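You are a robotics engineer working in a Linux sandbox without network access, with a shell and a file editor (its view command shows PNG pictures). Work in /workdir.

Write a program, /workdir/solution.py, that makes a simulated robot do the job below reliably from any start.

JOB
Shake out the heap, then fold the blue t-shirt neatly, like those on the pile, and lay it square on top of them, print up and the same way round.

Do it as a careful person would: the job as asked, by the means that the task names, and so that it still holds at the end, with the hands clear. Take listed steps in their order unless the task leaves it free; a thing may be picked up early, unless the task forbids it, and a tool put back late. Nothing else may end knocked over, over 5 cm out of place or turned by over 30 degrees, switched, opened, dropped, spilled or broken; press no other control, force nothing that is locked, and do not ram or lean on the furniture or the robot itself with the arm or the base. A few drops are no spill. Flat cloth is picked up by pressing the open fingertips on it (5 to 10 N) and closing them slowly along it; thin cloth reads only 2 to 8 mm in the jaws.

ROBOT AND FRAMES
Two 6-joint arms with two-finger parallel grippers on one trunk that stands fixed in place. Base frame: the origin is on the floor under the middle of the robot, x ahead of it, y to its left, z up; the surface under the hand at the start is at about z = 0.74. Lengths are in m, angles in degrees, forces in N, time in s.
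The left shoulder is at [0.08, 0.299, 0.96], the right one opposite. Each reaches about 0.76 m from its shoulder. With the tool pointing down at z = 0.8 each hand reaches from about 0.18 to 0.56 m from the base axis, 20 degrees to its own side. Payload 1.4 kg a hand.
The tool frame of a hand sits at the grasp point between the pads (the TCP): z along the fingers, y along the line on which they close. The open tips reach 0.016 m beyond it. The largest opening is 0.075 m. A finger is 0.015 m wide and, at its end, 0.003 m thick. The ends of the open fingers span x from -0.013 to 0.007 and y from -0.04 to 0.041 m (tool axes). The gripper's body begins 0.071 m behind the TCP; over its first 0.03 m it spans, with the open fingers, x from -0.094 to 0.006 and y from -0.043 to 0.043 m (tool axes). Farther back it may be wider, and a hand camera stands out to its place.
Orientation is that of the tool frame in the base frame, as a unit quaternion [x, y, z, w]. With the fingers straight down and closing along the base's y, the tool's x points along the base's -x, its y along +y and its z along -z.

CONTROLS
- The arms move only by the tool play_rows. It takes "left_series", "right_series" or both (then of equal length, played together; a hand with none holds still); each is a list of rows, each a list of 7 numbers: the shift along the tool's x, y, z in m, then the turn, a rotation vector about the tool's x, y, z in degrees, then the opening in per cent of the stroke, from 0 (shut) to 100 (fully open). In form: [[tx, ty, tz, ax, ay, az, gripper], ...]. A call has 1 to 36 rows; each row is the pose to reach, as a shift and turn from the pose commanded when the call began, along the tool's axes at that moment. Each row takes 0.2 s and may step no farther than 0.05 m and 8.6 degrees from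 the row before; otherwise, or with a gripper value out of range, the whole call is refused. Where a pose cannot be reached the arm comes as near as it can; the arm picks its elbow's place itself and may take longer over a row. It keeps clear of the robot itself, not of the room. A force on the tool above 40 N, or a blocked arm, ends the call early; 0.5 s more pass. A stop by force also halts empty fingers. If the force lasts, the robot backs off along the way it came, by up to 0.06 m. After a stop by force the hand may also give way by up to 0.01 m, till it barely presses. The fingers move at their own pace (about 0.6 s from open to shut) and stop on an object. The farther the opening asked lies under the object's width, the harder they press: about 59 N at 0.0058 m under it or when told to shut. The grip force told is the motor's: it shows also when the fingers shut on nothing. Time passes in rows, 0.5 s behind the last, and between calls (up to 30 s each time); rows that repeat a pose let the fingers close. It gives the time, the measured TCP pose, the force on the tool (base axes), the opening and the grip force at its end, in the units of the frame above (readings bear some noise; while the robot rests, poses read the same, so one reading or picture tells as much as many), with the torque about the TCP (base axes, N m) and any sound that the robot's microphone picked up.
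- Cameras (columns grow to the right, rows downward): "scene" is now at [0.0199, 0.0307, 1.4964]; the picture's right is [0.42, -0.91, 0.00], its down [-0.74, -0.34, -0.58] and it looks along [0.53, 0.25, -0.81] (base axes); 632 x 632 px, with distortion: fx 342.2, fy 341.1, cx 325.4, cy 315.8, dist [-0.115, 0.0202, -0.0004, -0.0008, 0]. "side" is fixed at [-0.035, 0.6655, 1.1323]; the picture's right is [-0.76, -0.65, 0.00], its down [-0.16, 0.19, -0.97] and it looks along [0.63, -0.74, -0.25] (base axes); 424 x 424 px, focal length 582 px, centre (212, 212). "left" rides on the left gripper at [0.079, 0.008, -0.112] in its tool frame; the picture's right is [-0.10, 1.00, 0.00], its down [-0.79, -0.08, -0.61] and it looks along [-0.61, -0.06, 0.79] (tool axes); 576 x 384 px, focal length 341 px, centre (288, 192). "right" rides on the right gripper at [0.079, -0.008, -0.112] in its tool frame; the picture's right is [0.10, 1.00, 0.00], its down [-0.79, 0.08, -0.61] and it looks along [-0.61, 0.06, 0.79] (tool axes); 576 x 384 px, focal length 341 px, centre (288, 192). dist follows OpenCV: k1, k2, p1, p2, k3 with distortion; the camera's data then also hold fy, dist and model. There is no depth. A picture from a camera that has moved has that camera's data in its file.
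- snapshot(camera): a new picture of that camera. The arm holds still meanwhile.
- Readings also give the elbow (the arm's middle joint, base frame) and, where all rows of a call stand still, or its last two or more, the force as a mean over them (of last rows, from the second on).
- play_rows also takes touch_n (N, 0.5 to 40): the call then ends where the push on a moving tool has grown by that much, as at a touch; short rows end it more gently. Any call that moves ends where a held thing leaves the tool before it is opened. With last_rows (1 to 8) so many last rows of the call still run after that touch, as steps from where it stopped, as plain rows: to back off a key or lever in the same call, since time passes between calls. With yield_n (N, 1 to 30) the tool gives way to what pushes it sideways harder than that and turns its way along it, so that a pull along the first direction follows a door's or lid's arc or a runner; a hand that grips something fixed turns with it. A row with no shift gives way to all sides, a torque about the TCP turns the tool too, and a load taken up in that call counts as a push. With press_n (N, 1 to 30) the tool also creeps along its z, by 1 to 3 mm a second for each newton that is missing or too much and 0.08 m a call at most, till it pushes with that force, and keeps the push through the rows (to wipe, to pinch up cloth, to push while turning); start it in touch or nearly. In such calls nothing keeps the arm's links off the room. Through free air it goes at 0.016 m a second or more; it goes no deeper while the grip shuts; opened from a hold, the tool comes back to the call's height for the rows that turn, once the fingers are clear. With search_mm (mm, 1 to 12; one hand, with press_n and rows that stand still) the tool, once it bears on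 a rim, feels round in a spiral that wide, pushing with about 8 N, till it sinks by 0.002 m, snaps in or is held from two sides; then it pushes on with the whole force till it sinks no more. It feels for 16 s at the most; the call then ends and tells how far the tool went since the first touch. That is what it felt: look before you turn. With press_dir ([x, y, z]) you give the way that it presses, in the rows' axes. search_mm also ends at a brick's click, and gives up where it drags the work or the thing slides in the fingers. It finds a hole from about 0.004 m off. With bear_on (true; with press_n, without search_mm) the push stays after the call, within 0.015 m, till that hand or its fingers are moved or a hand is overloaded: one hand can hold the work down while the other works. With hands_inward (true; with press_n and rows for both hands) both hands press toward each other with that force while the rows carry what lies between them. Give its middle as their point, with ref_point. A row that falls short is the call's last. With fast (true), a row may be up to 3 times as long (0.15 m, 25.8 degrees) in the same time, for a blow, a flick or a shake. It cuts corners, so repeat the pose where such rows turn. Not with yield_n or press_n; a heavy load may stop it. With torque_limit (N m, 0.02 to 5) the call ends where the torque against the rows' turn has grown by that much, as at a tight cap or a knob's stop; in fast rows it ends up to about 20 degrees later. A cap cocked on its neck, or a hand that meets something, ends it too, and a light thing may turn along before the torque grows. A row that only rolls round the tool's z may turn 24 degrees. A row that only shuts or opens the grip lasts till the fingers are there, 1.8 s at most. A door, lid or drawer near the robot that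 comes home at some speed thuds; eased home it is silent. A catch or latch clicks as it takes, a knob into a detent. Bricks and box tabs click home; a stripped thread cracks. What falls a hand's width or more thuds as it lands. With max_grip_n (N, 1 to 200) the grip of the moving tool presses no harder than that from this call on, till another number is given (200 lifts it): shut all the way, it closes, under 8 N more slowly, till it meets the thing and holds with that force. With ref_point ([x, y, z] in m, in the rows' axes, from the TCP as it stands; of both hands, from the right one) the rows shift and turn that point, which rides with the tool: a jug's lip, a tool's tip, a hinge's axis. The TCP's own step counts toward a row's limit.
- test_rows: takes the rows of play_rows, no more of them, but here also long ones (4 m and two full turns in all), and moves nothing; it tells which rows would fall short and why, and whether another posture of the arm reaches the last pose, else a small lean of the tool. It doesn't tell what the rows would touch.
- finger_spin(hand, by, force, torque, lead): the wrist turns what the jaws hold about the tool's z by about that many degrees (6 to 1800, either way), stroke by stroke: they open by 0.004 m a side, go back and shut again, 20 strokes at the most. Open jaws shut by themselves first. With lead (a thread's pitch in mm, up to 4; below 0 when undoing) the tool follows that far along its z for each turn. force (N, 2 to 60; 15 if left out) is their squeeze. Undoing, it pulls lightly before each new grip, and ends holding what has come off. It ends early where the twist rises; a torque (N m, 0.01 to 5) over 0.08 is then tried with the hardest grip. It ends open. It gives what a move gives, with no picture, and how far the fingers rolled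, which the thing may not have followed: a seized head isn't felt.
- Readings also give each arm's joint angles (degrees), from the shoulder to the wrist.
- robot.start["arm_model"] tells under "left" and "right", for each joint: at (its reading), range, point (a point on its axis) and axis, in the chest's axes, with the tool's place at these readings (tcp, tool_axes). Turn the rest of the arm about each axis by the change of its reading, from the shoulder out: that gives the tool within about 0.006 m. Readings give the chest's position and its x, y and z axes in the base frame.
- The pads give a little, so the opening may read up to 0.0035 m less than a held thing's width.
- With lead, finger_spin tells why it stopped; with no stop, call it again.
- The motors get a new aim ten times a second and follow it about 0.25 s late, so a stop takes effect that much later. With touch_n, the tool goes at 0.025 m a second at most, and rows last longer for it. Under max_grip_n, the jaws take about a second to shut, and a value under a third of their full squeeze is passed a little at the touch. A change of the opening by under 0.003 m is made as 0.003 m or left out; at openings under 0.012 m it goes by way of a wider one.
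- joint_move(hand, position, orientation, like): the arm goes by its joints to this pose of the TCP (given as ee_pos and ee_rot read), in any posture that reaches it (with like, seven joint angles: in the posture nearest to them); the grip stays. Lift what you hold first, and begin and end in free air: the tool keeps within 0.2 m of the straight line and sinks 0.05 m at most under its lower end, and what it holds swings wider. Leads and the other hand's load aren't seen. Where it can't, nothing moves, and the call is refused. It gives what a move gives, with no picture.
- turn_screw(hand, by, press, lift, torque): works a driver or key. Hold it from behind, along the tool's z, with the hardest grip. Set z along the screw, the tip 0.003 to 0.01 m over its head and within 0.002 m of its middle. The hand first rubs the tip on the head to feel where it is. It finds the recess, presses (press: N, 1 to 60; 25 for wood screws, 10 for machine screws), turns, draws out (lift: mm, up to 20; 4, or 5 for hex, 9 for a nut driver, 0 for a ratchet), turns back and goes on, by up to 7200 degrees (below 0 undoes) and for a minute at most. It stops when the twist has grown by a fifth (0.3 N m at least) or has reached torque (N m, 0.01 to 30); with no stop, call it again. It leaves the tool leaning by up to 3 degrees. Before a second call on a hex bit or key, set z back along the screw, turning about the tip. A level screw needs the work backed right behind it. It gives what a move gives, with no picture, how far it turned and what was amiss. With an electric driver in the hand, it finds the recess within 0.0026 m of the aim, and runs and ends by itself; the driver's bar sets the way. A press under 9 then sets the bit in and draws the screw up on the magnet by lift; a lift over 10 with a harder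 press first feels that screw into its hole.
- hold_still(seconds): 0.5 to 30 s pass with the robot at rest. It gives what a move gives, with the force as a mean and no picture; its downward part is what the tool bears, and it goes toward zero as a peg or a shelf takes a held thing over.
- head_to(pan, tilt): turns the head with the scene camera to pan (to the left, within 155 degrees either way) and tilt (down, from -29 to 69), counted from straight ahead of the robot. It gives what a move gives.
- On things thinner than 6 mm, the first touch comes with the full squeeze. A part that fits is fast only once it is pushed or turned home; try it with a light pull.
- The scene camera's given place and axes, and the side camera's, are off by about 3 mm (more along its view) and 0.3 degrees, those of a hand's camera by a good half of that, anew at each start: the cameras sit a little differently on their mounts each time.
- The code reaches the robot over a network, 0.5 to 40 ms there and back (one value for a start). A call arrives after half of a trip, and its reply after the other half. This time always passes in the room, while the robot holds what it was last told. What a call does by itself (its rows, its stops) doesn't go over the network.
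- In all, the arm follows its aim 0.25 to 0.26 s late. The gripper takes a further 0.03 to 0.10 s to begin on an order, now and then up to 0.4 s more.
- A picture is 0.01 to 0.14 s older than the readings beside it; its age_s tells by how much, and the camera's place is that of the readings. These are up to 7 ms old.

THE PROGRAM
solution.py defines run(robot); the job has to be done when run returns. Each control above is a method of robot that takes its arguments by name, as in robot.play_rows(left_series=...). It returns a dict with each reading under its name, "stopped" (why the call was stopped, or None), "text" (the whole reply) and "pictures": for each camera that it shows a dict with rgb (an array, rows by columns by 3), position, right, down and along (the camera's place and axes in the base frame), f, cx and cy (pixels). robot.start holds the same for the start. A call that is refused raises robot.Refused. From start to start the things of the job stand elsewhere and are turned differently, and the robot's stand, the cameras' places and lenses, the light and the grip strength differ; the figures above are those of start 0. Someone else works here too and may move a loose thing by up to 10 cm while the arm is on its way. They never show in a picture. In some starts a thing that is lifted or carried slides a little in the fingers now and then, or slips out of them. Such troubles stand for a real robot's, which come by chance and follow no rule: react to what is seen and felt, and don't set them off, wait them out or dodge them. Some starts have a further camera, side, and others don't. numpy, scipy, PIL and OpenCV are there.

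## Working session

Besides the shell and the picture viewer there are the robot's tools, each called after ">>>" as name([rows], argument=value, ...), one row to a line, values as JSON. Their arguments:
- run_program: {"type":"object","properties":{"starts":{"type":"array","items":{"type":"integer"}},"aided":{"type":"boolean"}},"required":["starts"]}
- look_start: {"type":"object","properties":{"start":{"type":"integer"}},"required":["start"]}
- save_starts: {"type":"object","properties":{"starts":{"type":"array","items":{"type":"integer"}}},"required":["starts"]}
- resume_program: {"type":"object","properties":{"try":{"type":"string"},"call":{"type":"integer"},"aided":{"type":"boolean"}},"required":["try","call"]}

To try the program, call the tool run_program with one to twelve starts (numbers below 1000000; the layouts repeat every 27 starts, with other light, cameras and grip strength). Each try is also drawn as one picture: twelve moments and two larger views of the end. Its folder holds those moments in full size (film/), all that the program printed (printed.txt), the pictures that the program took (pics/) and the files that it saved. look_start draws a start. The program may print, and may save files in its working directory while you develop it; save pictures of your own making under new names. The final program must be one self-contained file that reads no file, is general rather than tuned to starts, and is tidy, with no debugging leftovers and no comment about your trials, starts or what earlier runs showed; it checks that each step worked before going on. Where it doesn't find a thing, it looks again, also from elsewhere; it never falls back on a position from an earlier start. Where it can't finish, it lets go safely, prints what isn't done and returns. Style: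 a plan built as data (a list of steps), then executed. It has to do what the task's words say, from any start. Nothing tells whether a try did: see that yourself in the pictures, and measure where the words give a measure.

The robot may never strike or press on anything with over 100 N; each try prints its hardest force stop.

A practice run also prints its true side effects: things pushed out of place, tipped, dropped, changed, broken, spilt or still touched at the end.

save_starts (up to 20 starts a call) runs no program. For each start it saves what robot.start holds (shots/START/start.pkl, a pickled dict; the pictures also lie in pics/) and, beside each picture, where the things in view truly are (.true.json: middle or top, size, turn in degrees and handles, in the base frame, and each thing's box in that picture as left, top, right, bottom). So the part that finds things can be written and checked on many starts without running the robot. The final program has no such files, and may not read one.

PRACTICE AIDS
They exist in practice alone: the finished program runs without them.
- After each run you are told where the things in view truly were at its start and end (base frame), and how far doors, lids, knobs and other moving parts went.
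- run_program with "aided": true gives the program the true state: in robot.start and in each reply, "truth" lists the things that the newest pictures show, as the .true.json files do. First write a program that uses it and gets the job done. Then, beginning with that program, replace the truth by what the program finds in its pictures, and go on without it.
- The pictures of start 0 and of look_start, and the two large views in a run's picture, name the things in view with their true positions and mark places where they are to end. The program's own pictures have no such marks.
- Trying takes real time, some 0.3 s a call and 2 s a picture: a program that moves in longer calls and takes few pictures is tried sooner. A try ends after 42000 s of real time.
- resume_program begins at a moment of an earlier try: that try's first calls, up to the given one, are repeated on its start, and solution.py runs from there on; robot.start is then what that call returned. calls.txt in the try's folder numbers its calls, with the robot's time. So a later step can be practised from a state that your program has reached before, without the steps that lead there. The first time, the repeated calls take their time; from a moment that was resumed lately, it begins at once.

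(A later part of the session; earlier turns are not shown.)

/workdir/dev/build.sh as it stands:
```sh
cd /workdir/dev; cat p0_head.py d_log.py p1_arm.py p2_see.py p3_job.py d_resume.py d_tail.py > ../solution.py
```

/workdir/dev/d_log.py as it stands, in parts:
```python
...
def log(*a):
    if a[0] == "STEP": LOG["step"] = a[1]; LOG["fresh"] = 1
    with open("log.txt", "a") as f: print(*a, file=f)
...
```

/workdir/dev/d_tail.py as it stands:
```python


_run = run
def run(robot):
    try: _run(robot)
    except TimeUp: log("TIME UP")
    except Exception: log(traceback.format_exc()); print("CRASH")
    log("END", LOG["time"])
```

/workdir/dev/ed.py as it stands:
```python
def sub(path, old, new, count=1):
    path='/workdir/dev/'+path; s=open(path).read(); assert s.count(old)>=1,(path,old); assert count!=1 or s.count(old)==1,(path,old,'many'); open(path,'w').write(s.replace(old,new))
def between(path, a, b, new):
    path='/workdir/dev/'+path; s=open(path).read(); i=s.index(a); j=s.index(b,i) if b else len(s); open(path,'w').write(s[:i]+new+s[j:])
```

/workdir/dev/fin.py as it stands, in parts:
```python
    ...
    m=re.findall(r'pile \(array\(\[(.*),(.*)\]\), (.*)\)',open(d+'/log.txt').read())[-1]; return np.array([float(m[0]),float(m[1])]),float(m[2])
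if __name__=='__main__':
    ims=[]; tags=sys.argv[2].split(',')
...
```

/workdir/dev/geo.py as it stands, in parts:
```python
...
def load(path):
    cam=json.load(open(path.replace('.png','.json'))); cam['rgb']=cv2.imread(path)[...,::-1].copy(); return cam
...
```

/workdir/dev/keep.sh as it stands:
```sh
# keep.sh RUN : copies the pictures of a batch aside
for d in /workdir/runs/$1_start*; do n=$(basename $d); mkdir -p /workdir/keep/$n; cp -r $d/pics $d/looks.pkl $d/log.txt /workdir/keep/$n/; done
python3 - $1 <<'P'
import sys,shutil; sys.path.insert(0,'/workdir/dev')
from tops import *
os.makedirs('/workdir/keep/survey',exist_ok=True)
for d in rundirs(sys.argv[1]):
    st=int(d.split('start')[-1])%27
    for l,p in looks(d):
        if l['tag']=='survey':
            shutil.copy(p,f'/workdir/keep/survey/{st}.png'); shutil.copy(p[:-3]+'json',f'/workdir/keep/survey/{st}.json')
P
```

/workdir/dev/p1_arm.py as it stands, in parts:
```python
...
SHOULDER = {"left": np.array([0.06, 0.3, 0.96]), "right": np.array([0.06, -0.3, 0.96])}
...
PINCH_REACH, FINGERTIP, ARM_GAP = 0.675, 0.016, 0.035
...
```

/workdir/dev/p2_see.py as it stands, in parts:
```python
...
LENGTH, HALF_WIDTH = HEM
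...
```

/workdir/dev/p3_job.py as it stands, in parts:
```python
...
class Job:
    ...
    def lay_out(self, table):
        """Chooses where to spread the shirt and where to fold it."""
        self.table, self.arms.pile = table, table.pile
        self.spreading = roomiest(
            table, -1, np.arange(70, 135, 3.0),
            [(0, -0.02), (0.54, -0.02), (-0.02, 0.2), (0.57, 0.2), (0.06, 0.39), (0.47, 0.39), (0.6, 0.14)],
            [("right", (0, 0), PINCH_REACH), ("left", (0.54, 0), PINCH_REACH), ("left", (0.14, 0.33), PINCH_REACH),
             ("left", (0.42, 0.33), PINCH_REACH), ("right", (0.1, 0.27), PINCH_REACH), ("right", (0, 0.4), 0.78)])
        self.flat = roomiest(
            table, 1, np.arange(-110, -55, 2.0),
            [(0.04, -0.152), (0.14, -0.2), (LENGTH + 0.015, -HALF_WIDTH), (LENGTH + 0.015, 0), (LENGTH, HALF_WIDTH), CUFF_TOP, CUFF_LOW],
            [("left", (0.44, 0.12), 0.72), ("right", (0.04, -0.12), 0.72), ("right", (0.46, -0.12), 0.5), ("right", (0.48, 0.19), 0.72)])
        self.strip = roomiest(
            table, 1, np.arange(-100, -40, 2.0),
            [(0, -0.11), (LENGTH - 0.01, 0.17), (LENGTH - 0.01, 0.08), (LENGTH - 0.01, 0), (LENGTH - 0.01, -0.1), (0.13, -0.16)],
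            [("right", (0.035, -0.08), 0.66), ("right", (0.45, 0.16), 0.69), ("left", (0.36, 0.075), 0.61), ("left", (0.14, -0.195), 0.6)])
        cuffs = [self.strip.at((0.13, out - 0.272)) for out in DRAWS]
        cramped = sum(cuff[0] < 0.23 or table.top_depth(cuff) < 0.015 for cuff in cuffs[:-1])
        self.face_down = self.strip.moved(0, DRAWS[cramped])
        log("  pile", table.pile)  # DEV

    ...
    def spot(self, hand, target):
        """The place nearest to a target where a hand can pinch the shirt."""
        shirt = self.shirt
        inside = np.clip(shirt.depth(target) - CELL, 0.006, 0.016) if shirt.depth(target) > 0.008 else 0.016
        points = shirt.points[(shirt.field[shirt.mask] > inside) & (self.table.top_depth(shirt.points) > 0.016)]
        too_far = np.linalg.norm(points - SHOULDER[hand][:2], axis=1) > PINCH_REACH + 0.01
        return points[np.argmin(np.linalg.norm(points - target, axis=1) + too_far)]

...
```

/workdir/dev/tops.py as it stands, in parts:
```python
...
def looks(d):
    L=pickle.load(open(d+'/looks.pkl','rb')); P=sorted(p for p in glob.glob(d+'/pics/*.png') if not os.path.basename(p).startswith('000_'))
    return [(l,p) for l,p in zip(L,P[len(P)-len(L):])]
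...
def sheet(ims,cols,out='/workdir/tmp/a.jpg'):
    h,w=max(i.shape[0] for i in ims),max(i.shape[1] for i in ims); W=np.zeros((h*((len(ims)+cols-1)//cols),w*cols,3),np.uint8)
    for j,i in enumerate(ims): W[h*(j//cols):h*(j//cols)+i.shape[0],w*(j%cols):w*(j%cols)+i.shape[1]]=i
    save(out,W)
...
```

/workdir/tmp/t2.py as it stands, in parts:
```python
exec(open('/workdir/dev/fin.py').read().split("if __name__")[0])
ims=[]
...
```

```bash
cd /workdir; python3 - <<'P'
exec(open('/workdir/dev/ed.py').read())
sub('mock2.py',"        DEV=[]\n","""        half=[g[k] for k in ('BACK_NECK','COLLAR','SEAM','CUFF_TOP','CUFF_LOW','ARMPIT','HEM')]
        full=half+[(a,-b) for a,b in half[::-1]]
        DEV=[]
""")
sub('mock2.py',"print(st,name,res,","print(name,res,")
sub('mock2.py',"print('flat',","print('LAYOUT',st,'flat',")
P
python3 dev/mock2.py 0,1,2,3,8,16 all 2>&1 | sed 's/ cpu[0-9.]*//g; s/ ok//g'
```

```text
survey 2s d0 a6 g35 | fetch 13s d0 a30 g35 | shake 15s d0 a21 g35 | spread 30s d0 a21 g35 | hem1 31s d24 a57 g35 | swing 15s d24 a41 g35 | back 15s d0 a0 g35 | far 15s d0 a27 g35 | near 15s d0 a13 g35 | closer 9s d0 a3 g35 | half 17s d0 a16 g33 | turn 17s d0 a6 g35 | pile 24s d0 a0 g35 | LAYOUT 0 flat [0.49 0.35] -90.0 down [0.51 0.35] -76.0 strip [0.41 0.33] -76.0 pile [ 0.49 -0.31] 0
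survey 2s d0 a6 g35 | fetch 13s d0 a27 g35 | shake 16s d6 a87 g35 | spread 32s d6 a87 g35 | hem1 33s d0 a49 g31 | swing 16s d0 a48 g33 | back 15s d0 a6 g35 | far 15s d0 a35 g35 | near 16s d0 a38 g35 | closer 9s d0 a3 g35 | half 17s d0 a16 g33 | turn 17s d0 a6 g35 | pile 24s d0 a0 g35 | LAYOUT 1 flat [0.45 0.36] -92.0 down [0.47 0.34] -76.0 strip [0.41 0.33] -76.0 pile [ 0.43 -0.3 ] -13
survey 2s d0 a6 g35 | fetch 13s d0 a24 g35 | shake 16s d6 a84 g35 | spread 32s d6 a84 g35 | hem1 31s d12 a49 g33 | swing 16s d6 a47 g35 | back 15s d0 a6 g35 | far 15s d0 a35 g35 | near 16s d0 a38 g35 | closer 9s d0 a3 g35 | half 17s d0 a16 g33 | turn 17s d0 a6 g35 | pile 24s d15 a15 g35 | LAYOUT 2 flat [0.46 0.35] -92.0 down [0.47 0.34] -76.0 strip [0.41 0.33] -76.0 pile [ 0.43 -0.32] -22
survey 2s d0 a0 g35 | fetch 13s d0 a30 g35 | shake 15s d0 a22 g35 | spread 30s d0 a22 g35 | hem1 31s d24 a57 g35 | swing 15s d24 a41 g35 | back 15s d0 a0 g35 | far 15s d0 a30 g35 | near 15s d0 a13 g35 | closer 9s d0 a3 g35 | half 17s d0 a16 g33 | turn 17s d0 a6 g35 | pile 24s d0 a8 g35 | LAYOUT 3 flat [0.48 0.38] -86.0 down [0.49 0.36] -74.0 strip [0.4  0.34] -74.0 pile [ 0.49 -0.28] 12
survey 2s d0 a6 g35 | fetch 13s d0 a30 g35 | shake TROUBLE the cloth is out of reach 0s d36 a68 g431 | spread 31s d42 a68 g35 | hem1 33s d42 a51 g35 | swing 15s d0 a51 g35 | back 16s d15 a10 g35 | far 17s d15 a55 g35 | near 16s d0 a52 g35 | closer 9s d0 a12 g35 | half 17s d0 a22 g35 | turn 16s d0 a6 g35 | pile 24s d15 a47 g35 | LAYOUT 8 flat [0.37 0.45] -74.0 down [0.44 0.41] -68.0 strip [0.36 0.38] -68.0 pile [ 0.7  -0.13] 35
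survey 2s d0 a6 g35 | fetch 13s d0 a33 g35 | shake 15s d0 a22 g35 | spread 30s d0 a27 g35 | hem1 31s d24 a53 g34 | swing 16s d18 a39 g35 | back 16s d0 a0 g35 | far 16s d0 a31 g35 | near 15s d0 a12 g35 | closer 9s d0 a8 g35 | half 16s d0 a17 g34 | turn 17s d0 a6 g35 | pile 25s d0 a15 g35 | LAYOUT 16 flat [0.46 0.39] -84.0 down [0.49 0.38] -74.0 strip [0.4  0.35] -74.0 pile [ 0.5  -0.26] 25
```

```bash
cd /workdir; python3 - <<'P'
exec(open('/workdir/dev/ed.py').read())
J='p3_job.py'
sub(J,'''        too_far = np.linalg.norm(points - SHOULDER[hand][:2], axis=1) > PINCH_REACH + 0.01
        return points[np.argmin(np.linalg.norm(points - target, axis=1) + too_far)]''','''        out_of_reach = (np.linalg.norm(points - SHOULDER[hand][:2], axis=1) > PINCH_REACH + 0.01) | (points[:, 0] < 0.21)
        return points[np.argmin(np.linalg.norm(points - target, axis=1) + out_of_reach)]''')
sub(J,'(0.14, -0.2), (LENGTH + 0.015, -HALF_WIDTH)','(0.14, -0.18), (LENGTH + 0.015, -HALF_WIDTH)')
sub(J,'[("left", (0.44, 0.12), 0.72), ("right", (0.04, -0.12), 0.72), ("right", (0.46, -0.12), 0.5), ("right", (0.48, 0.19), 0.72)])','[("left", (0.44, 0.14), 0.685), ("right", (0.04, -0.12), 0.72), ("right", (0.46, -0.12), 0.5), ("right", (0.48, 0.19), 0.73)])')
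P
sh dev/build.sh; python3 dev/mock2.py 0,1,2,3,8,16 all half 2>&1 | sed 's/ cpu[0-9.]*//g; s/ ok//g' | grep -v "^    [lr]" | sed 's/survey.*hem1/hem1/' | cut -c1-250; grep station tmp/mock/log.txt | awk 'NR%3==2' | cut -c1-170; grep -A30 "STEP half" tmp/mock/log.txt | grep -A2 "rows=7$\|rows=7 gap" | grep "0.7[12]" | cut -c1-50
```

```text
hem1 32s d18 a53 g35 | swing 16s d12 a46 g34 | back 15s d0 a0 g35 | far 15s d0 a27 g35 | near 15s d0 a13 g35 | closer 9s d0 a3 g35 | half 17s d0 a16 g33 | 
turn 17s d0 a6 g35 | pile 24s d0 a0 g35 | LAYOUT 0 flat [0.47 0.37] -90.0 down [0.51 0.35] -76.0 strip [0.41 0.33] -76.0 pile [ 0.49 -0.31] 0
hem1 32s d0 a49 g35 | swing 16s d0 a48 g35 | back 16s d0 a6 g35 | far 15s d0 a35 g35 | near 16s d0 a38 g35 | closer 9s d0 a3 g35 | half 17s d0 a16 g33 | 
turn 17s d0 a6 g35 | pile 24s d0 a0 g35 | LAYOUT 1 flat [0.44 0.37] -90.0 down [0.47 0.34] -76.0 strip [0.41 0.33] -76.0 pile [ 0.43 -0.3 ] -13
hem1 32s d0 a47 g35 | swing 16s d0 a45 g35 | back 15s d0 a6 g35 | far 15s d0 a35 g35 | near 16s d0 a38 g35 | closer 9s d0 a3 g35 | half 17s d0 a16 g33 | 
turn 17s d0 a6 g35 | pile 24s d15 a15 g35 | LAYOUT 2 flat [0.44 0.36] -90.0 down [0.47 0.34] -76.0 strip [0.41 0.33] -76.0 pile [ 0.43 -0.32] -22
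hem1 32s d18 a49 g35 | swing 15s d12 a43 g35 | back 15s d0 a0 g35 | far 15s d0 a30 g35 | near 15s d0 a13 g35 | closer 9s d0 a3 g35 | half 17s d0 a16 g33 | 
turn 17s d0 a6 g35 | pile 24s d0 a8 g35 | LAYOUT 3 flat [0.45 0.38] -86.0 down [0.49 0.36] -74.0 strip [0.4  0.34] -74.0 pile [ 0.49 -0.28] 12
hem1 33s d42 a46 g32 | swing 15s d0 a43 g35 | back 16s d15 a13 g35 | far 16s d15 a55 g35 | near 16s d0 a52 g35 | closer 9s d0 a12 g35 | half 17s d0 a22 g35 | 
turn 16s d0 a6 g35 | pile 24s d15 a47 g35 | LAYOUT 8 flat [0.36 0.45] -72.0 down [0.44 0.41] -68.0 strip [0.36 0.38] -68.0 pile [ 0.7  -0.13] 35
hem1 32s d12 a49 g35 | swing 16s d12 a41 g34 | back 16s d0 a0 g35 | far 16s d0 a31 g35 | near 15s d0 a12 g35 | closer 9s d0 a8 g35 | half 16s d0 a17 g34 | 
turn 17s d0 a6 g35 | pile 25s d0 a15 g35 | LAYOUT 16 flat [0.44 0.39] -84.0 down [0.49 0.38] -74.0 strip [0.4  0.35] -74.0 pile [ 0.5  -0.26] 25
  station 0.4680000000000002 0.36800000000000055 -90.0 [0.057 0.029 0.041 0.06  0.075 0.125 0.187 0.023 0.368 0.029 0.108 0.145 0.108 0.103 0.418]
  station 0.43600000000000017 0.36800000000000055 -90.0 [0.076 0.049 0.045 0.05  0.104 0.107 0.169 0.049 0.336 0.042 0.076 0.17  0.076 0.134 0.386]
  station 0.43600000000000017 0.36000000000000054 -90.0 [0.081 0.054 0.062 0.057 0.135 0.094 0.157 0.044 0.336 0.049 0.076 0.175 0.076 0.136 0.386]
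  station 0.4520000000000002 0.38400000000000056 -86.0 [0.048 0.028 0.063 0.045 0.07  0.125 0.181 0.025 0.382 0.027 0.095 0.126 0.124 0.077 0.435]
  station 0.3640000000000001 0.4480000000000006 -72.0 [0.051 0.055 0.002 0.07  0.035 0.037 0.131 0.068 0.393 0.017 0.022 0.07  0.152 0.007 0.453]
  station 0.4440000000000002 0.39200000000000057 -84.0 [0.042 0.025 0.073 0.024 0.088 0.133 0.184 0.027 0.389 0.026 0.089 0.116 0.133 0.064 0.443]
      l [0.451 0.318 0.728] y-5 t3 b0 err=[0 0 0] 
      r [0.302 0.254 0.716] y58 t29 b0 err=[0 0 0]
      l [0.451 0.318 0.728] y-5 t3 b0 err=[0 0 0] 
      r [0.302 0.254 0.716] y58 t29 b0 err=[0 0 0]
      l [0.451 0.318 0.728] y-5 t3 b0 err=[0 0 0] 
      r [0.302 0.254 0.716] y58 t29 b0 err=[0 0 0]
      l [0.444 0.328 0.728] y-3 t3 b0 err=[0 0 0] 
      r [0.297 0.259 0.716] y60 t29 b0 err=[0 0 0]
      l [0.397 0.372 0.728] y3 t3 b0 err=[0 0 0] F
      r [0.258 0.286 0.715] y78 t32 b0 err=[0 0 0]
      l [0.436 0.343 0.728] y-3 t3 b0 err=[0 0 0] 
      r [0.289 0.274 0.715] y66 t32 b0 err=[0 0 0]
```

>>> run_program(starts=[135,136,137,138,139,141,142,143,144,148,151,158], aided=true)

```text
start 135: the program ran to its end; ended at 248 s after 155 calls; force stops 0; side effects: none; picture: runs/028_start135/film.png
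truly, at the start (base frame, m): blue t-shirt middle [0.52, 0.261, 0.775], its own corners (two of the hem, then the upper outer ends) [[0.525, 0.342, 0.742], [0.543, 0.266, 0.741], [0.422, 0.244, 0.741], [0.593, 0.322, 0.743]], the middle of its top edge [0.467, 0.17, 0.741], 17% lying open; folded blue t-shirt middle [0.491, -0.302, 0.783], turned -86.0 degrees; folded blue t-shirt middle [0.485, -0.297, 0.762], turned -89.0 degrees; shirt board middle [0.481, -0.301, 0.746], turned -87.0 degrees
truly, at the end (base frame, m): blue t-shirt middle [0.472, -0.295, 0.807], its own corners (two of the hem, then the upper outer ends) [[0.531, -0.229, 0.795], [0.351, -0.2, 0.761], [0.462, -0.347, 0.794], [0.479, -0.345, 0.805]], the middle of its top edge [0.59, -0.324, 0.796], 31% lying open; folded blue t-shirt middle [0.491, -0.302, 0.783], turned -86.0 degrees; folded blue t-shirt middle [0.485, -0.296, 0.762], turned -89.0 degrees; shirt board middle [0.481, -0.301, 0.746], turned -87.0 degrees

start 136: the program ran to its end; ended at 221 s after 112 calls; force stops 0; side effects: none; picture: runs/028_start136/film.png
truly, at the start (base frame, m): blue t-shirt middle [0.448, 0.26, 0.777], its own corners (two of the hem, then the upper outer ends) [[0.38, 0.248, 0.742], [0.425, 0.277, 0.742], [0.559, 0.27, 0.741], [0.434, 0.197, 0.745]], the middle of its top edge [0.482, 0.253, 0.797], 16% lying open; folded blue t-shirt middle [0.435, -0.306, 0.783], turned -104.0 degrees; folded blue t-shirt middle [0.431, -0.3, 0.762], turned -107.0 degrees; shirt board middle [0.426, -0.303, 0.746], turned -105.0 degrees
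truly, at the end (base frame, m): blue t-shirt middle [0.551, 0.155, 0.747], its own corners (two of the hem, then the upper outer ends) [[0.439, -0.091, 0.742], [0.635, -0.086, 0.747], [0.546, 0.286, 0.763], [0.357, 0.234, 0.741]], the middle of its top edge [0.57, 0.371, 0.751], 67% lying open; folded blue t-shirt middle [0.435, -0.306, 0.783], turned -104.0 degrees; folded blue t-shirt middle [0.431, -0.3, 0.762], turned -107.0 degrees; shirt board middle [0.426, -0.303, 0.746], turned -105.0 degrees

start 137: the program ran to its end; ended at 273 s after 166 calls; force stops 0; side effects: none; picture: runs/028_start137/film.png
truly, at the start (base frame, m): blue t-shirt middle [0.448, 0.26, 0.777], its own corners (two of the hem, then the upper outer ends) [[0.38, 0.248, 0.742], [0.425, 0.277, 0.742], [0.559, 0.27, 0.741], [0.434, 0.197, 0.745]], the middle of its top edge [0.482, 0.253, 0.797], 16% lying open; folded blue t-shirt middle [0.433, -0.323, 0.783], turned -113.0 degrees; folded blue t-shirt middle [0.429, -0.316, 0.762], turned -116.0 degrees; shirt board middle [0.423, -0.318, 0.746], turned -114.0 degrees
truly, at the end (base frame, m): blue t-shirt middle [0.437, -0.312, 0.811], its own corners (two of the hem, then the upper outer ends) [[0.549, -0.302, 0.795], [0.5, -0.368, 0.798], [0.401, -0.311, 0.798], [0.423, -0.301, 0.806]], the middle of its top edge [0.524, -0.351, 0.795], 25% lying open; folded blue t-shirt middle [0.432, -0.32, 0.783], turned -112.0 degrees; folded blue t-shirt middle [0.428, -0.313, 0.762], turned -115.0 degrees; shirt board middle [0.423, -0.318, 0.746], turned -114.0 degrees

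start 138: the program ran to its end; ended at 227 s after 103 calls; force stops 0; side effects: none; picture: runs/028_start138/film.png
truly, at the start (base frame, m): blue t-shirt middle [0.498, 0.26, 0.777], its own corners (two of the hem, then the upper outer ends) [[0.43, 0.248, 0.742], [0.475, 0.278, 0.742], [0.609, 0.27, 0.741], [0.484, 0.197, 0.745]], the middle of its top edge [0.532, 0.253, 0.797], 16% lying open; folded blue t-shirt middle [0.489, -0.269, 0.783], turned -79.0 degrees; folded blue t-shirt middle [0.482, -0.264, 0.762], turned -81.0 degrees; shirt board middle [0.478, -0.269, 0.746], turned -80.0 degrees
truly, at the end (base frame, m): blue t-shirt middle [0.356, 0.184, 0.751], its own corners (two of the hem, then the upper outer ends) [[0.444, 0.115, 0.755], [0.339, -0.052, 0.754], [0.526, 0.06, 0.742], [0.342, 0.442, 0.743]], the middle of its top edge [0.423, 0.32, 0.742], 50% lying open
Could not spread the shirt: the fingers catch no cloth.
Could not spread the shirt: the fingers catch no cloth.
Could not spread the shirt: the left hand has lost the cloth.

start 139: the program ran to its end; ended at 355 s after 210 calls; force stops 0; side effects: none; picture: runs/028_start139/film.png
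truly, at the start (base frame, m): blue t-shirt middle [0.47, 0.261, 0.775], its own corners (two of the hem, then the upper outer ends) [[0.475, 0.341, 0.742], [0.493, 0.266, 0.741], [0.372, 0.244, 0.741], [0.543, 0.322, 0.743]], the middle of its top edge [0.417, 0.17, 0.741], 17% lying open; folded blue t-shirt middle [0.392, -0.326, 0.783], turned -91.0 degrees; folded blue t-shirt middle [0.386, -0.32, 0.762], turned -93.0 degrees; shirt board middle [0.381, -0.324, 0.746], turned -92.0 degrees
truly, at the end (base frame, m): blue t-shirt middle [0.387, -0.329, 0.809], its own corners (two of the hem, then the upper outer ends) [[0.481, -0.255, 0.795], [0.49, -0.345, 0.797], [0.347, -0.414, 0.811], [0.381, -0.374, 0.819]], the middle of its top edge [0.493, -0.308, 0.795], 25% lying open; folded blue t-shirt middle [0.392, -0.326, 0.783], turned -91.0 degrees; folded blue t-shirt middle [0.386, -0.32, 0.762], turned -93.0 degrees; shirt board middle [0.381, -0.324, 0.746], turned -92.0 degrees
Could not swing it out flat: stopped in row 4 (left hand): the held thing left the tool; the commanded pose is now the measured one.

start 141: the program ran to its end; ended at 287 s after 154 calls; force stops 0; side effects: none; picture: runs/028_start141/film.png
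truly, at the start (base frame, m): blue t-shirt middle [0.47, 0.261, 0.775], its own corners (two of the hem, then the upper outer ends) [[0.475, 0.342, 0.742], [0.493, 0.266, 0.741], [0.372, 0.244, 0.741], [0.543, 0.322, 0.743]], the middle of its top edge [0.417, 0.17, 0.741], 17% lying open; folded blue t-shirt middle [0.441, -0.328, 0.783], turned -109.0 degrees; folded blue t-shirt middle [0.437, -0.321, 0.762], turned -111.0 degrees; shirt board middle [0.431, -0.323, 0.746], turned -110.0 degrees
truly, at the end (base frame, m): blue t-shirt middle [0.518, 0.027, 0.754], its own corners (two of the hem, then the upper outer ends) [[0.597, -0.063, 0.752], [0.483, -0.088, 0.759], [0.523, -0.001, 0.746], [0.49, 0.033, 0.759]], the middle of its top edge [0.548, -0.085, 0.746], 28% lying open; folded blue t-shirt middle [0.441, -0.328, 0.783], turned -109.0 degrees; folded blue t-shirt middle [0.437, -0.321, 0.762], turned -111.0 degrees; shirt board middle [0.431, -0.323, 0.746], turned -110.0 degrees

start 142: the program ran to its end; ended at 186 s after 128 calls; force stops 0; side effects: none; picture: runs/028_start142/film.png
truly, at the start (base frame, m): blue t-shirt middle [0.52, 0.311, 0.775], its own corners (two of the hem, then the upper outer ends) [[0.525, 0.391, 0.742], [0.543, 0.316, 0.741], [0.422, 0.294, 0.741], [0.593, 0.372, 0.743]], the middle of its top edge [0.467, 0.22, 0.741], 17% lying open; folded blue t-shirt middle [0.476, -0.274, 0.783], turned -79.0 degrees; folded blue t-shirt middle [0.469, -0.27, 0.762], turned -82.0 degrees; shirt board middle [0.465, -0.275, 0.746], turned -80.0 degrees
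truly, at the end (base frame, m): blue t-shirt middle [0.454, -0.265, 0.806], its own corners (two of the hem, then the upper outer ends) [[0.563, -0.186, 0.795], [0.344, -0.195, 0.754], [0.438, -0.349, 0.806], [0.462, -0.308, 0.795]], the middle of its top edge [0.583, -0.262, 0.796], 31% lying open; folded blue t-shirt middle [0.476, -0.274, 0.783], turned -79.0 degrees; folded blue t-shirt middle [0.469, -0.27, 0.762], turned -82.0 degrees; shirt board middle [0.465, -0.275, 0.746], turned -80.0 degrees

start 143: the program ran to its end; ended at 233 s after 155 calls; force stops 0; side effects: none; picture: runs/028_start143/film.png
truly, at the start (base frame, m): blue t-shirt middle [0.383, 0.284, 0.777], its own corners (two of the hem, then the upper outer ends) [[0.423, 0.341, 0.742], [0.412, 0.288, 0.742], [0.312, 0.199, 0.741], [0.348, 0.339, 0.745]], the middle of its top edge [0.355, 0.265, 0.797], 17% lying open; shirt board middle [0.697, -0.131, 0.746], turned -56.0 degrees; folded blue t-shirt middle [0.707, -0.126, 0.783], turned -55.0 degrees; folded blue t-shirt middle [0.699, -0.125, 0.762], turned -58.0 degrees
truly, at the end (base frame, m): blue t-shirt middle [0.704, -0.119, 0.809], its own corners (two of the hem, then the upper outer ends) [[0.776, -0.008, 0.789], [0.82, -0.138, 0.795], [0.696, -0.172, 0.814], [0.721, -0.128, 0.811]], the middle of its top edge [0.796, -0.057, 0.808], 25% lying open
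Could not fold its near side in: an arm keeps falling short of its path.

start 144: the program ran to its end; ended at 223 s after 113 calls; force stops 0; side effects: none; picture: runs/028_start144/film.png
truly, at the start (base frame, m): blue t-shirt middle [0.472, 0.28, 0.777], its own corners (two of the hem, then the upper outer ends) [[0.54, 0.292, 0.742], [0.496, 0.262, 0.742], [0.361, 0.27, 0.741], [0.486, 0.343, 0.745]], the middle of its top edge [0.438, 0.286, 0.797], 17% lying open; folded blue t-shirt middle [0.408, -0.285, 0.783], turned -98.0 degrees; folded blue t-shirt middle [0.403, -0.278, 0.762], turned -101.0 degrees; shirt board middle [0.398, -0.282, 0.746], turned -100.0 degrees
truly, at the end (base frame, m): blue t-shirt middle [0.46, 0.163, 0.748], its own corners (two of the hem, then the upper outer ends) [[0.404, -0.093, 0.742], [0.566, -0.055, 0.752], [0.447, 0.287, 0.748], [0.23, 0.253, 0.747]], the middle of its top edge [0.475, 0.385, 0.742], 65% lying open; folded blue t-shirt middle [0.408, -0.285, 0.783], turned -98.0 degrees; folded blue t-shirt middle [0.403, -0.278, 0.762], turned -101.0 degrees; shirt board middle [0.398, -0.282, 0.746], turned -100.0 degrees
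Could not swing it out flat: the fingers catch no cloth.

start 148: the program ran to its end; ended at 227 s after 119 calls; force stops 0; side effects: none; picture: runs/028_start148/film.png
truly, at the start (base frame, m): blue t-shirt middle [0.383, 0.284, 0.777], its own corners (two of the hem, then the upper outer ends) [[0.423, 0.341, 0.742], [0.412, 0.288, 0.742], [0.312, 0.199, 0.741], [0.348, 0.339, 0.745]], the middle of its top edge [0.355, 0.265, 0.797], 17% lying open; shirt board middle [0.71, -0.143, 0.746], turned -46.0 degrees; folded blue t-shirt middle [0.71, -0.136, 0.762], turned -47.0 degrees; folded blue t-shirt middle [0.719, -0.136, 0.783], turned -44.0 degrees
truly, at the end (base frame, m): blue t-shirt middle [0.322, 0.239, 0.754], its own corners (two of the hem, then the upper outer ends) [[0.387, 0.067, 0.744], [0.345, 0.038, 0.742], [0.351, 0.377, 0.741], [0.408, 0.382, 0.742]], the middle of its top edge [0.272, 0.398, 0.748], 40% lying open

start 151: the program ran to its end; ended at 292 s after 175 calls; force stops 0; side effects: none; picture: runs/028_start151/film.png
truly, at the start (base frame, m): blue t-shirt middle [0.498, 0.26, 0.777], its own corners (two of the hem, then the upper outer ends) [[0.43, 0.248, 0.742], [0.475, 0.277, 0.742], [0.609, 0.27, 0.741], [0.484, 0.197, 0.745]], the middle of its top edge [0.532, 0.253, 0.797], 16% lying open; folded blue t-shirt middle [0.498, -0.261, 0.783], turned -64.0 degrees; folded blue t-shirt middle [0.49, -0.259, 0.762], turned -66.0 degrees; shirt board middle [0.488, -0.264, 0.746], turned -65.0 degrees
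truly, at the end (base frame, m): blue t-shirt middle [0.454, -0.253, 0.811], its own corners (two of the hem, then the upper outer ends) [[0.518, -0.147, 0.795], [0.363, -0.261, 0.765], [0.488, -0.343, 0.795], [0.466, -0.282, 0.795]], the middle of its top edge [0.584, -0.222, 0.795], 27% lying open

start 158: the program ran to its end; ended at 219 s after 118 calls; force stops 0; side effects: none; picture: runs/028_start158/film.png
truly, at the start (base frame, m): blue t-shirt middle [0.383, 0.284, 0.777], its own corners (two of the hem, then the upper outer ends) [[0.423, 0.341, 0.742], [0.412, 0.288, 0.742], [0.312, 0.199, 0.741], [0.348, 0.339, 0.745]], the middle of its top edge [0.355, 0.265, 0.797], 17% lying open
truly, at the end (base frame, m): blue t-shirt middle [0.334, 0.153, 0.755], its own corners (two of the hem, then the upper outer ends) [[0.393, 0.175, 0.751], [0.268, 0.377, 0.75], [0.467, 0.276, 0.746], [0.374, 0.09, 0.745]], the middle of its top edge [0.44, 0.027, 0.742], 39% lying open
```

```bash
cd /workdir; sh dev/keep.sh 028; cat > dev/steps.py <<'P'
import sys,glob,re
AB={'find':'sv','bring':'FETCH','shake':'sh','spread':'sp','swing':'SW','turn it on':'TB','fold its far':'FAR','fold its near':'NEAR','draw':'DR','fold it in':'HALF','turn it round':'TURN','lay it on':'PILE','':'?'}
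for d in sorted(glob.glob('/workdir/runs/%s_start*'%sys.argv[1]),key=lambda d:int(d.split('start')[-1])):
    st=int(d.split('start')[-1]); out=[]
    for l in open(d+'/log.txt'):
        if l.startswith('STEP'): out.append(next(v if k else l[5:12] for k,v in AB.items() if l[5:].startswith(k)))
        elif l.startswith(('TROUBLE','TIME','END','Traceback')) or 'Error' in l: out.append('['+l.strip().replace('TROUBLE ','')[:70]+']')
        elif 'MISS' in l: out.append('(miss %s)'%l.split("'")[1][0])
    print(st,'L%d'%(st%27),' '.join(out[1:]))
P
python3 dev/steps.py 028
```

```text
135 L0 sh sp sp sp SW SW FAR NEAR DR HALF TURN PILE [END 247.6]
136 L1 sh sp sp SW TB sp SW FAR TB (miss l) sp [TIME UP] [END 220.6]
137 L2 sh sp sp sp sp SW FAR NEAR DR HALF TURN PILE [END 272.6]
138 L3 sh sp (miss l) (miss l) (miss l) [the fingers catch no cloth] sp (miss l) (miss l) (miss l) [the fingers catch no cloth] sp [the left hand has lost the cloth] sp (miss l) (miss l) sp sp [TIME UP] [END 227.1]
139 L4 sh sp SW SW [stopped in row 4 (left hand): the held thing left the tool; the comman] sp sp sp sp SW FAR NEAR DR HALF TURN PILE [END 354.6]
141 L6 sh sp sp sp SW TB SW sp SW FAR NEAR HALF sp [TIME UP] [END 287.4]
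142 L7 sh sp SW FAR NEAR DR HALF TURN PILE [END 186.2]
143 L8 sh sp sp SW FAR NEAR [an arm keeps falling short of its path] DR HALF TURN PILE [END 232.8]
144 L9 sh sp sp SW (miss r) (miss r) (miss r) [the fingers catch no cloth] sp sp SW (miss r) (miss r) TB SW sp [TIME UP] [END 223.1]
148 L13 sh sp sp SW FAR NEAR (miss r) (miss r) sp (miss l) sp (miss l) sp [TIME UP] [END 226.5]
151 L16 sh sp sp SW TB sp SW FAR NEAR DR HALF TURN PILE [END 292.3]
158 L23 sh sp sp SW FAR NEAR DR HALF sp (miss l) sp [TIME UP] [END 218.8]
```

```bash
cd /workdir; S=300 C=6 python3 dev/all.py 028 "one side,strip,packet,final" 135 137 139 142 143 151
```

```text
(no output)
```

View /workdir/tmp/a.jpg

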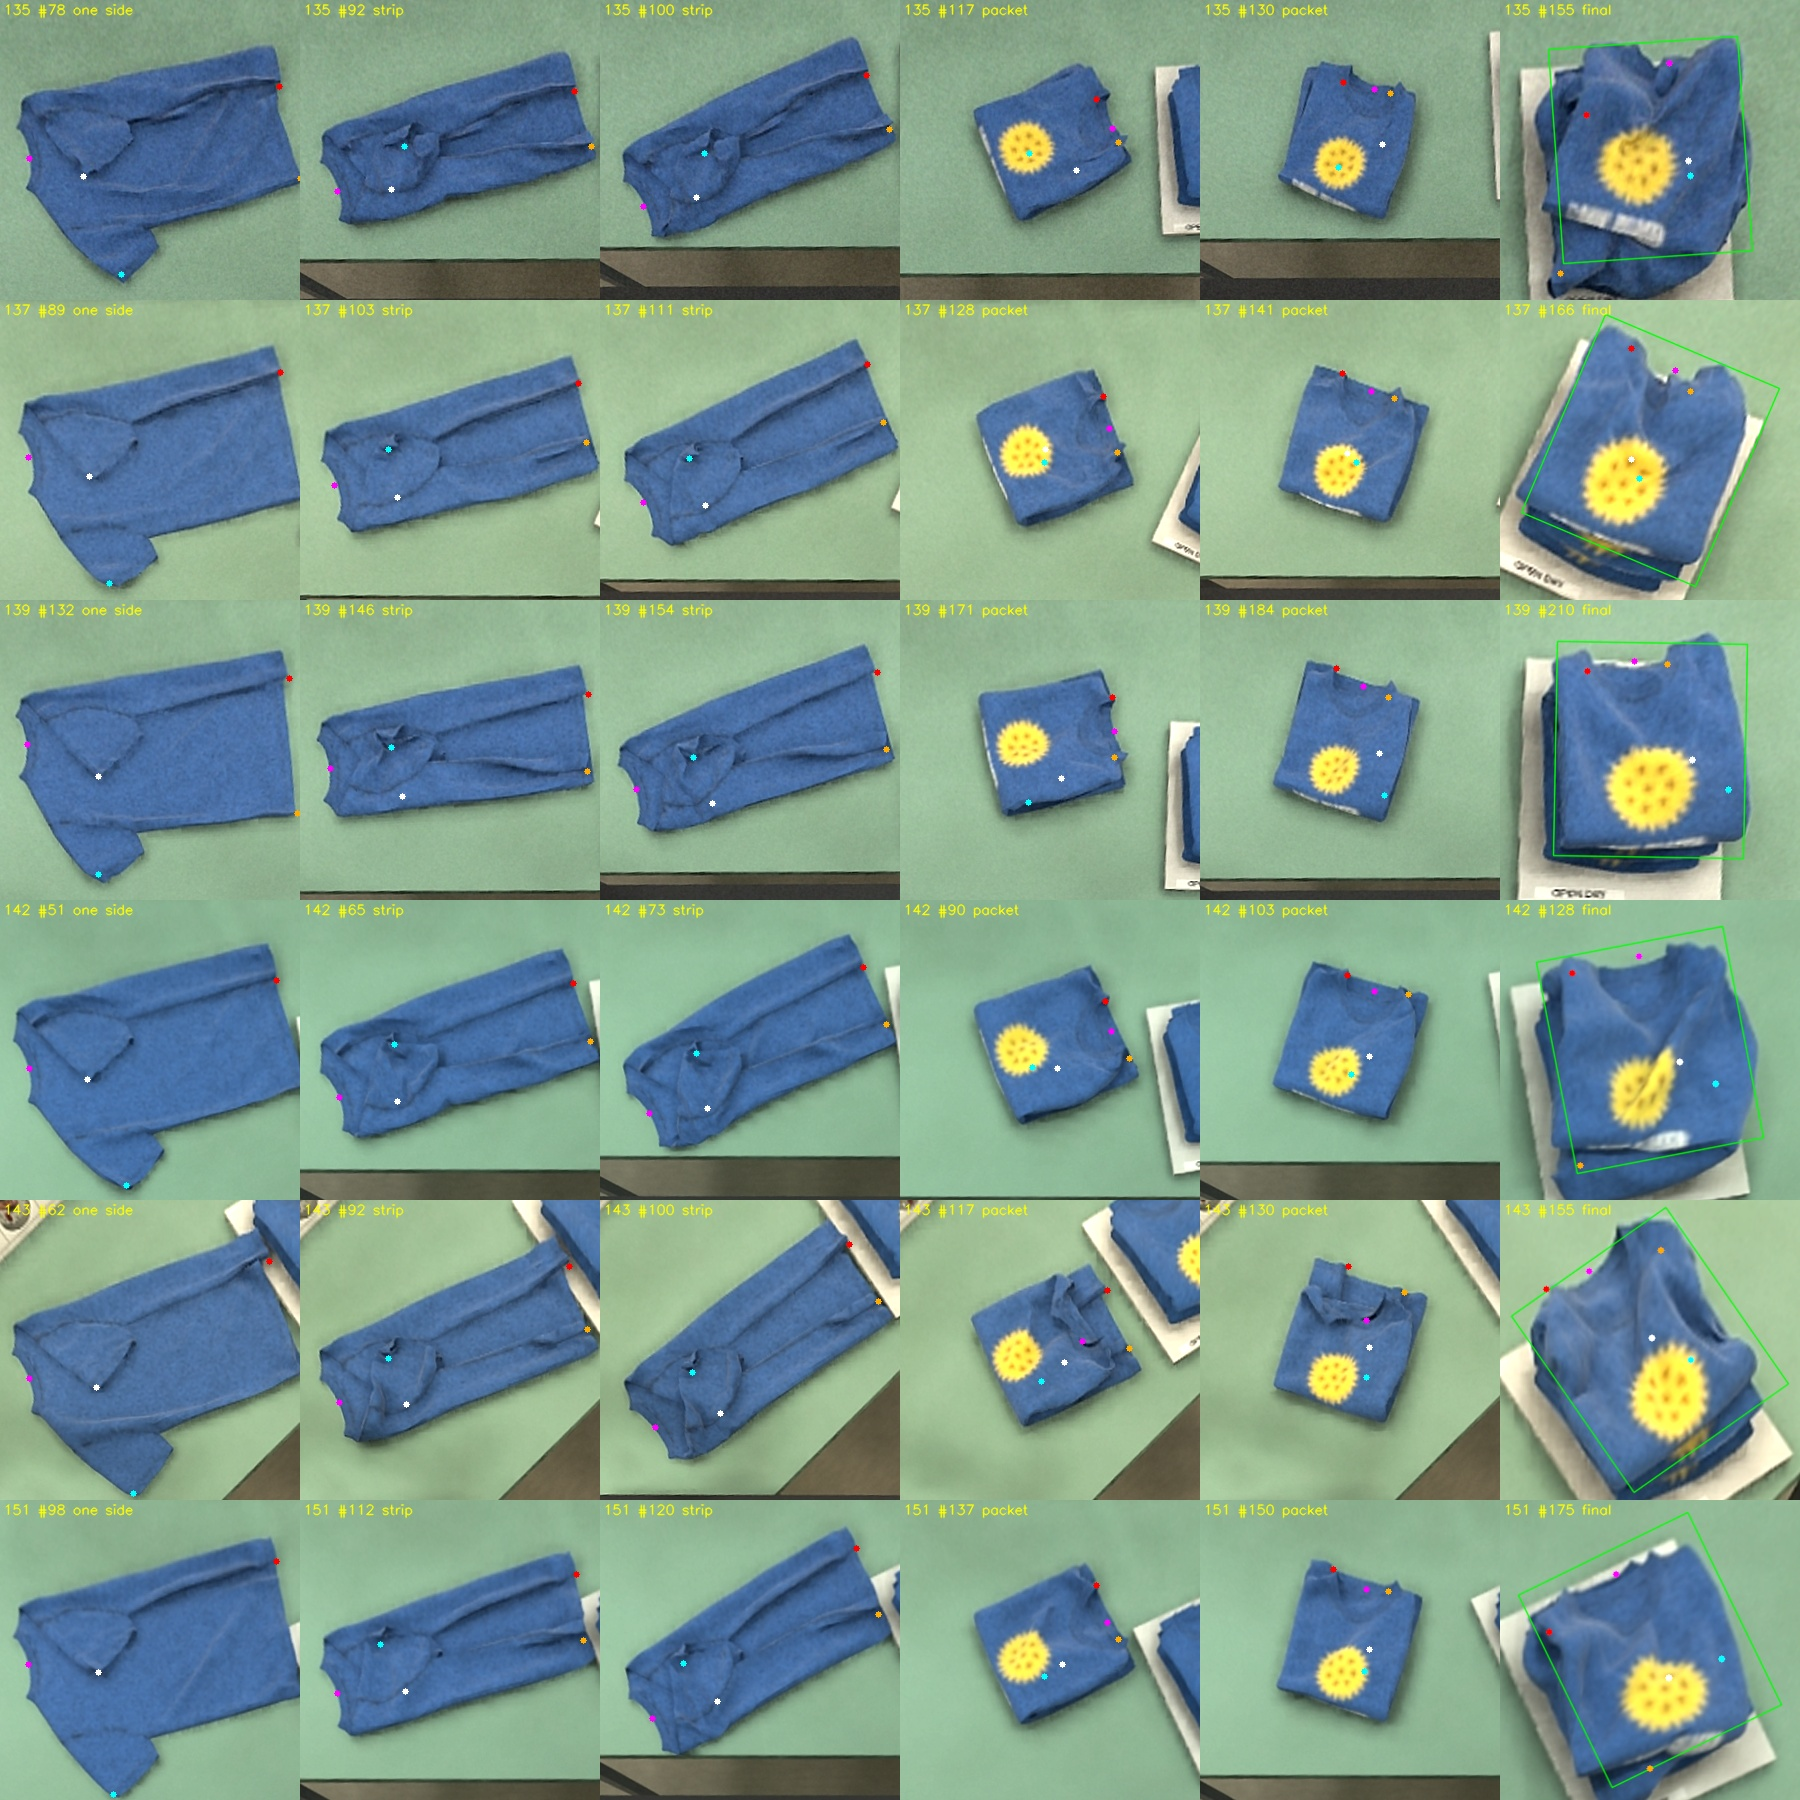

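```bash
cd /workdir; cat > dev/scoops.py <<'P'
"""scoops.py RUN starts: the right (or left) hand's pictures while scooping for the pile"""
exec(open('/workdir/dev/fin.py').read().split("if __name__")[0])
ims=[]; S=int(os.environ.get('S',300)); hands=os.environ.get('H','right').split(',')
for run in sys.argv[2:]:
    d='/workdir/runs/'+(run if '_' in run else sys.argv[1]+'_start'+run); L=list(looks(d)); k=max(i for i,(l,p) in enumerate(L) if l['tag'] in('packet','heap'))
    for l,p in L[k:]:
        name=p.split('_')[-1][:-4]
        if name in hands and l['tag'] in os.environ.get('T','pinched').split(','):
            im=load(p)['rgb'][:330,120:450]; im=np.ascontiguousarray(np.rot90(im,1 if name=='right' else -1))
            im=np.clip(cv2.resize(im,(S,S),interpolation=cv2.INTER_AREA)*1.3,0,255).astype(np.uint8); cv2.putText(im,f"{run} #{l['n']} {name}",(3,14),0,0.45,(255,255,0),1,cv2.LINE_AA); ims.append(im)
sheet(ims,int(os.environ.get('C',6)))
P
python3 dev/scoops.py 028 135 142 151 137 139 143; for s in 135 142 139; do sed -n '/STEP lay it on/,/held/p' runs/028_start$s/log.txt | grep "  r \|held" | cut -c5-110; done
```

```text
  r [ 0.461 -0.031  0.86 ] y-53 t0 b62 err=[-6 -1  0] F=[-4 -4  4] w=45.2
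  r [ 0.443 -0.034  0.762] y-53 t0 b62 err=[ 0 -2 13] F=[-9 -9 14] w=45.2
  r [ 0.443 -0.034  0.755] y-53 t0 b62 err=[ 3  0 20] F=[-4 -5 11] w=45.2
  r [0.495 0.006 0.772] y-53 t0 b62 err=[ 3 -1 11] F=[-4 -4  4] w=45.2
  r [0.5   0.009 0.748] y-53 t0 b62 err=[ 6  0 16] F=[-4 -3  6] w=3.4
ld {'left': array([0.206, 0.064]), 'right': array([ 0.211, -0.062])}
  r [0.476 0.003 0.86 ] y-58 t0 b62 err=[-7 -3 -1] F=[-4 -2  4] w=45.2
  r [ 0.461 -0.004  0.756] y-58 t0 b62 err=[-2 -2 13] F=[-7 -6  9] w=45.0
  r [ 0.461 -0.004  0.749] y-58 t0 b62 err=[ 0  0 20] F=[-8 -6 13] w=45.0
  r [0.516 0.031 0.765] y-58 t0 b62 err=[ 3 -1 14] F=[-3 -3  4] w=45.0
  r [0.521 0.034 0.741] y-58 t0 b62 err=[ 5  0 19] F=[-3 -3  7] w=3.0
ld {'left': array([0.197, 0.072]), 'right': array([ 0.199, -0.068])}
  r [ 0.462 -0.01   0.86 ] y-56 t0 b62 err=[-5 -4 -1] F=[-3 -3  4] w=45.2
  r [ 0.444 -0.031  0.749] y-56 t0 b62 err=[-3 -1  1] F=[-2  0  5] w=45.2
  r [ 0.444 -0.031  0.742] y-56 t0 b62 err=[-2  0  5] F=[-2  0  6] w=45.2
  r [ 0.444 -0.031  0.735] y-56 t0 b62 err=[-1  1 12] F=[-4 -2  9] w=45.2
  r [0.499 0.005 0.743] y-56 t0 b62 err=[ 3  0 12] F=[-4 -3  5] w=45.2
  r [0.504 0.008 0.719] y-56 t0 b62 err=[ 5  1 16] F=[-2 -3  6] w=6.2
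ld {'left': array([0.198, 0.063]), 'right': array([ 0.201, -0.063])}
```

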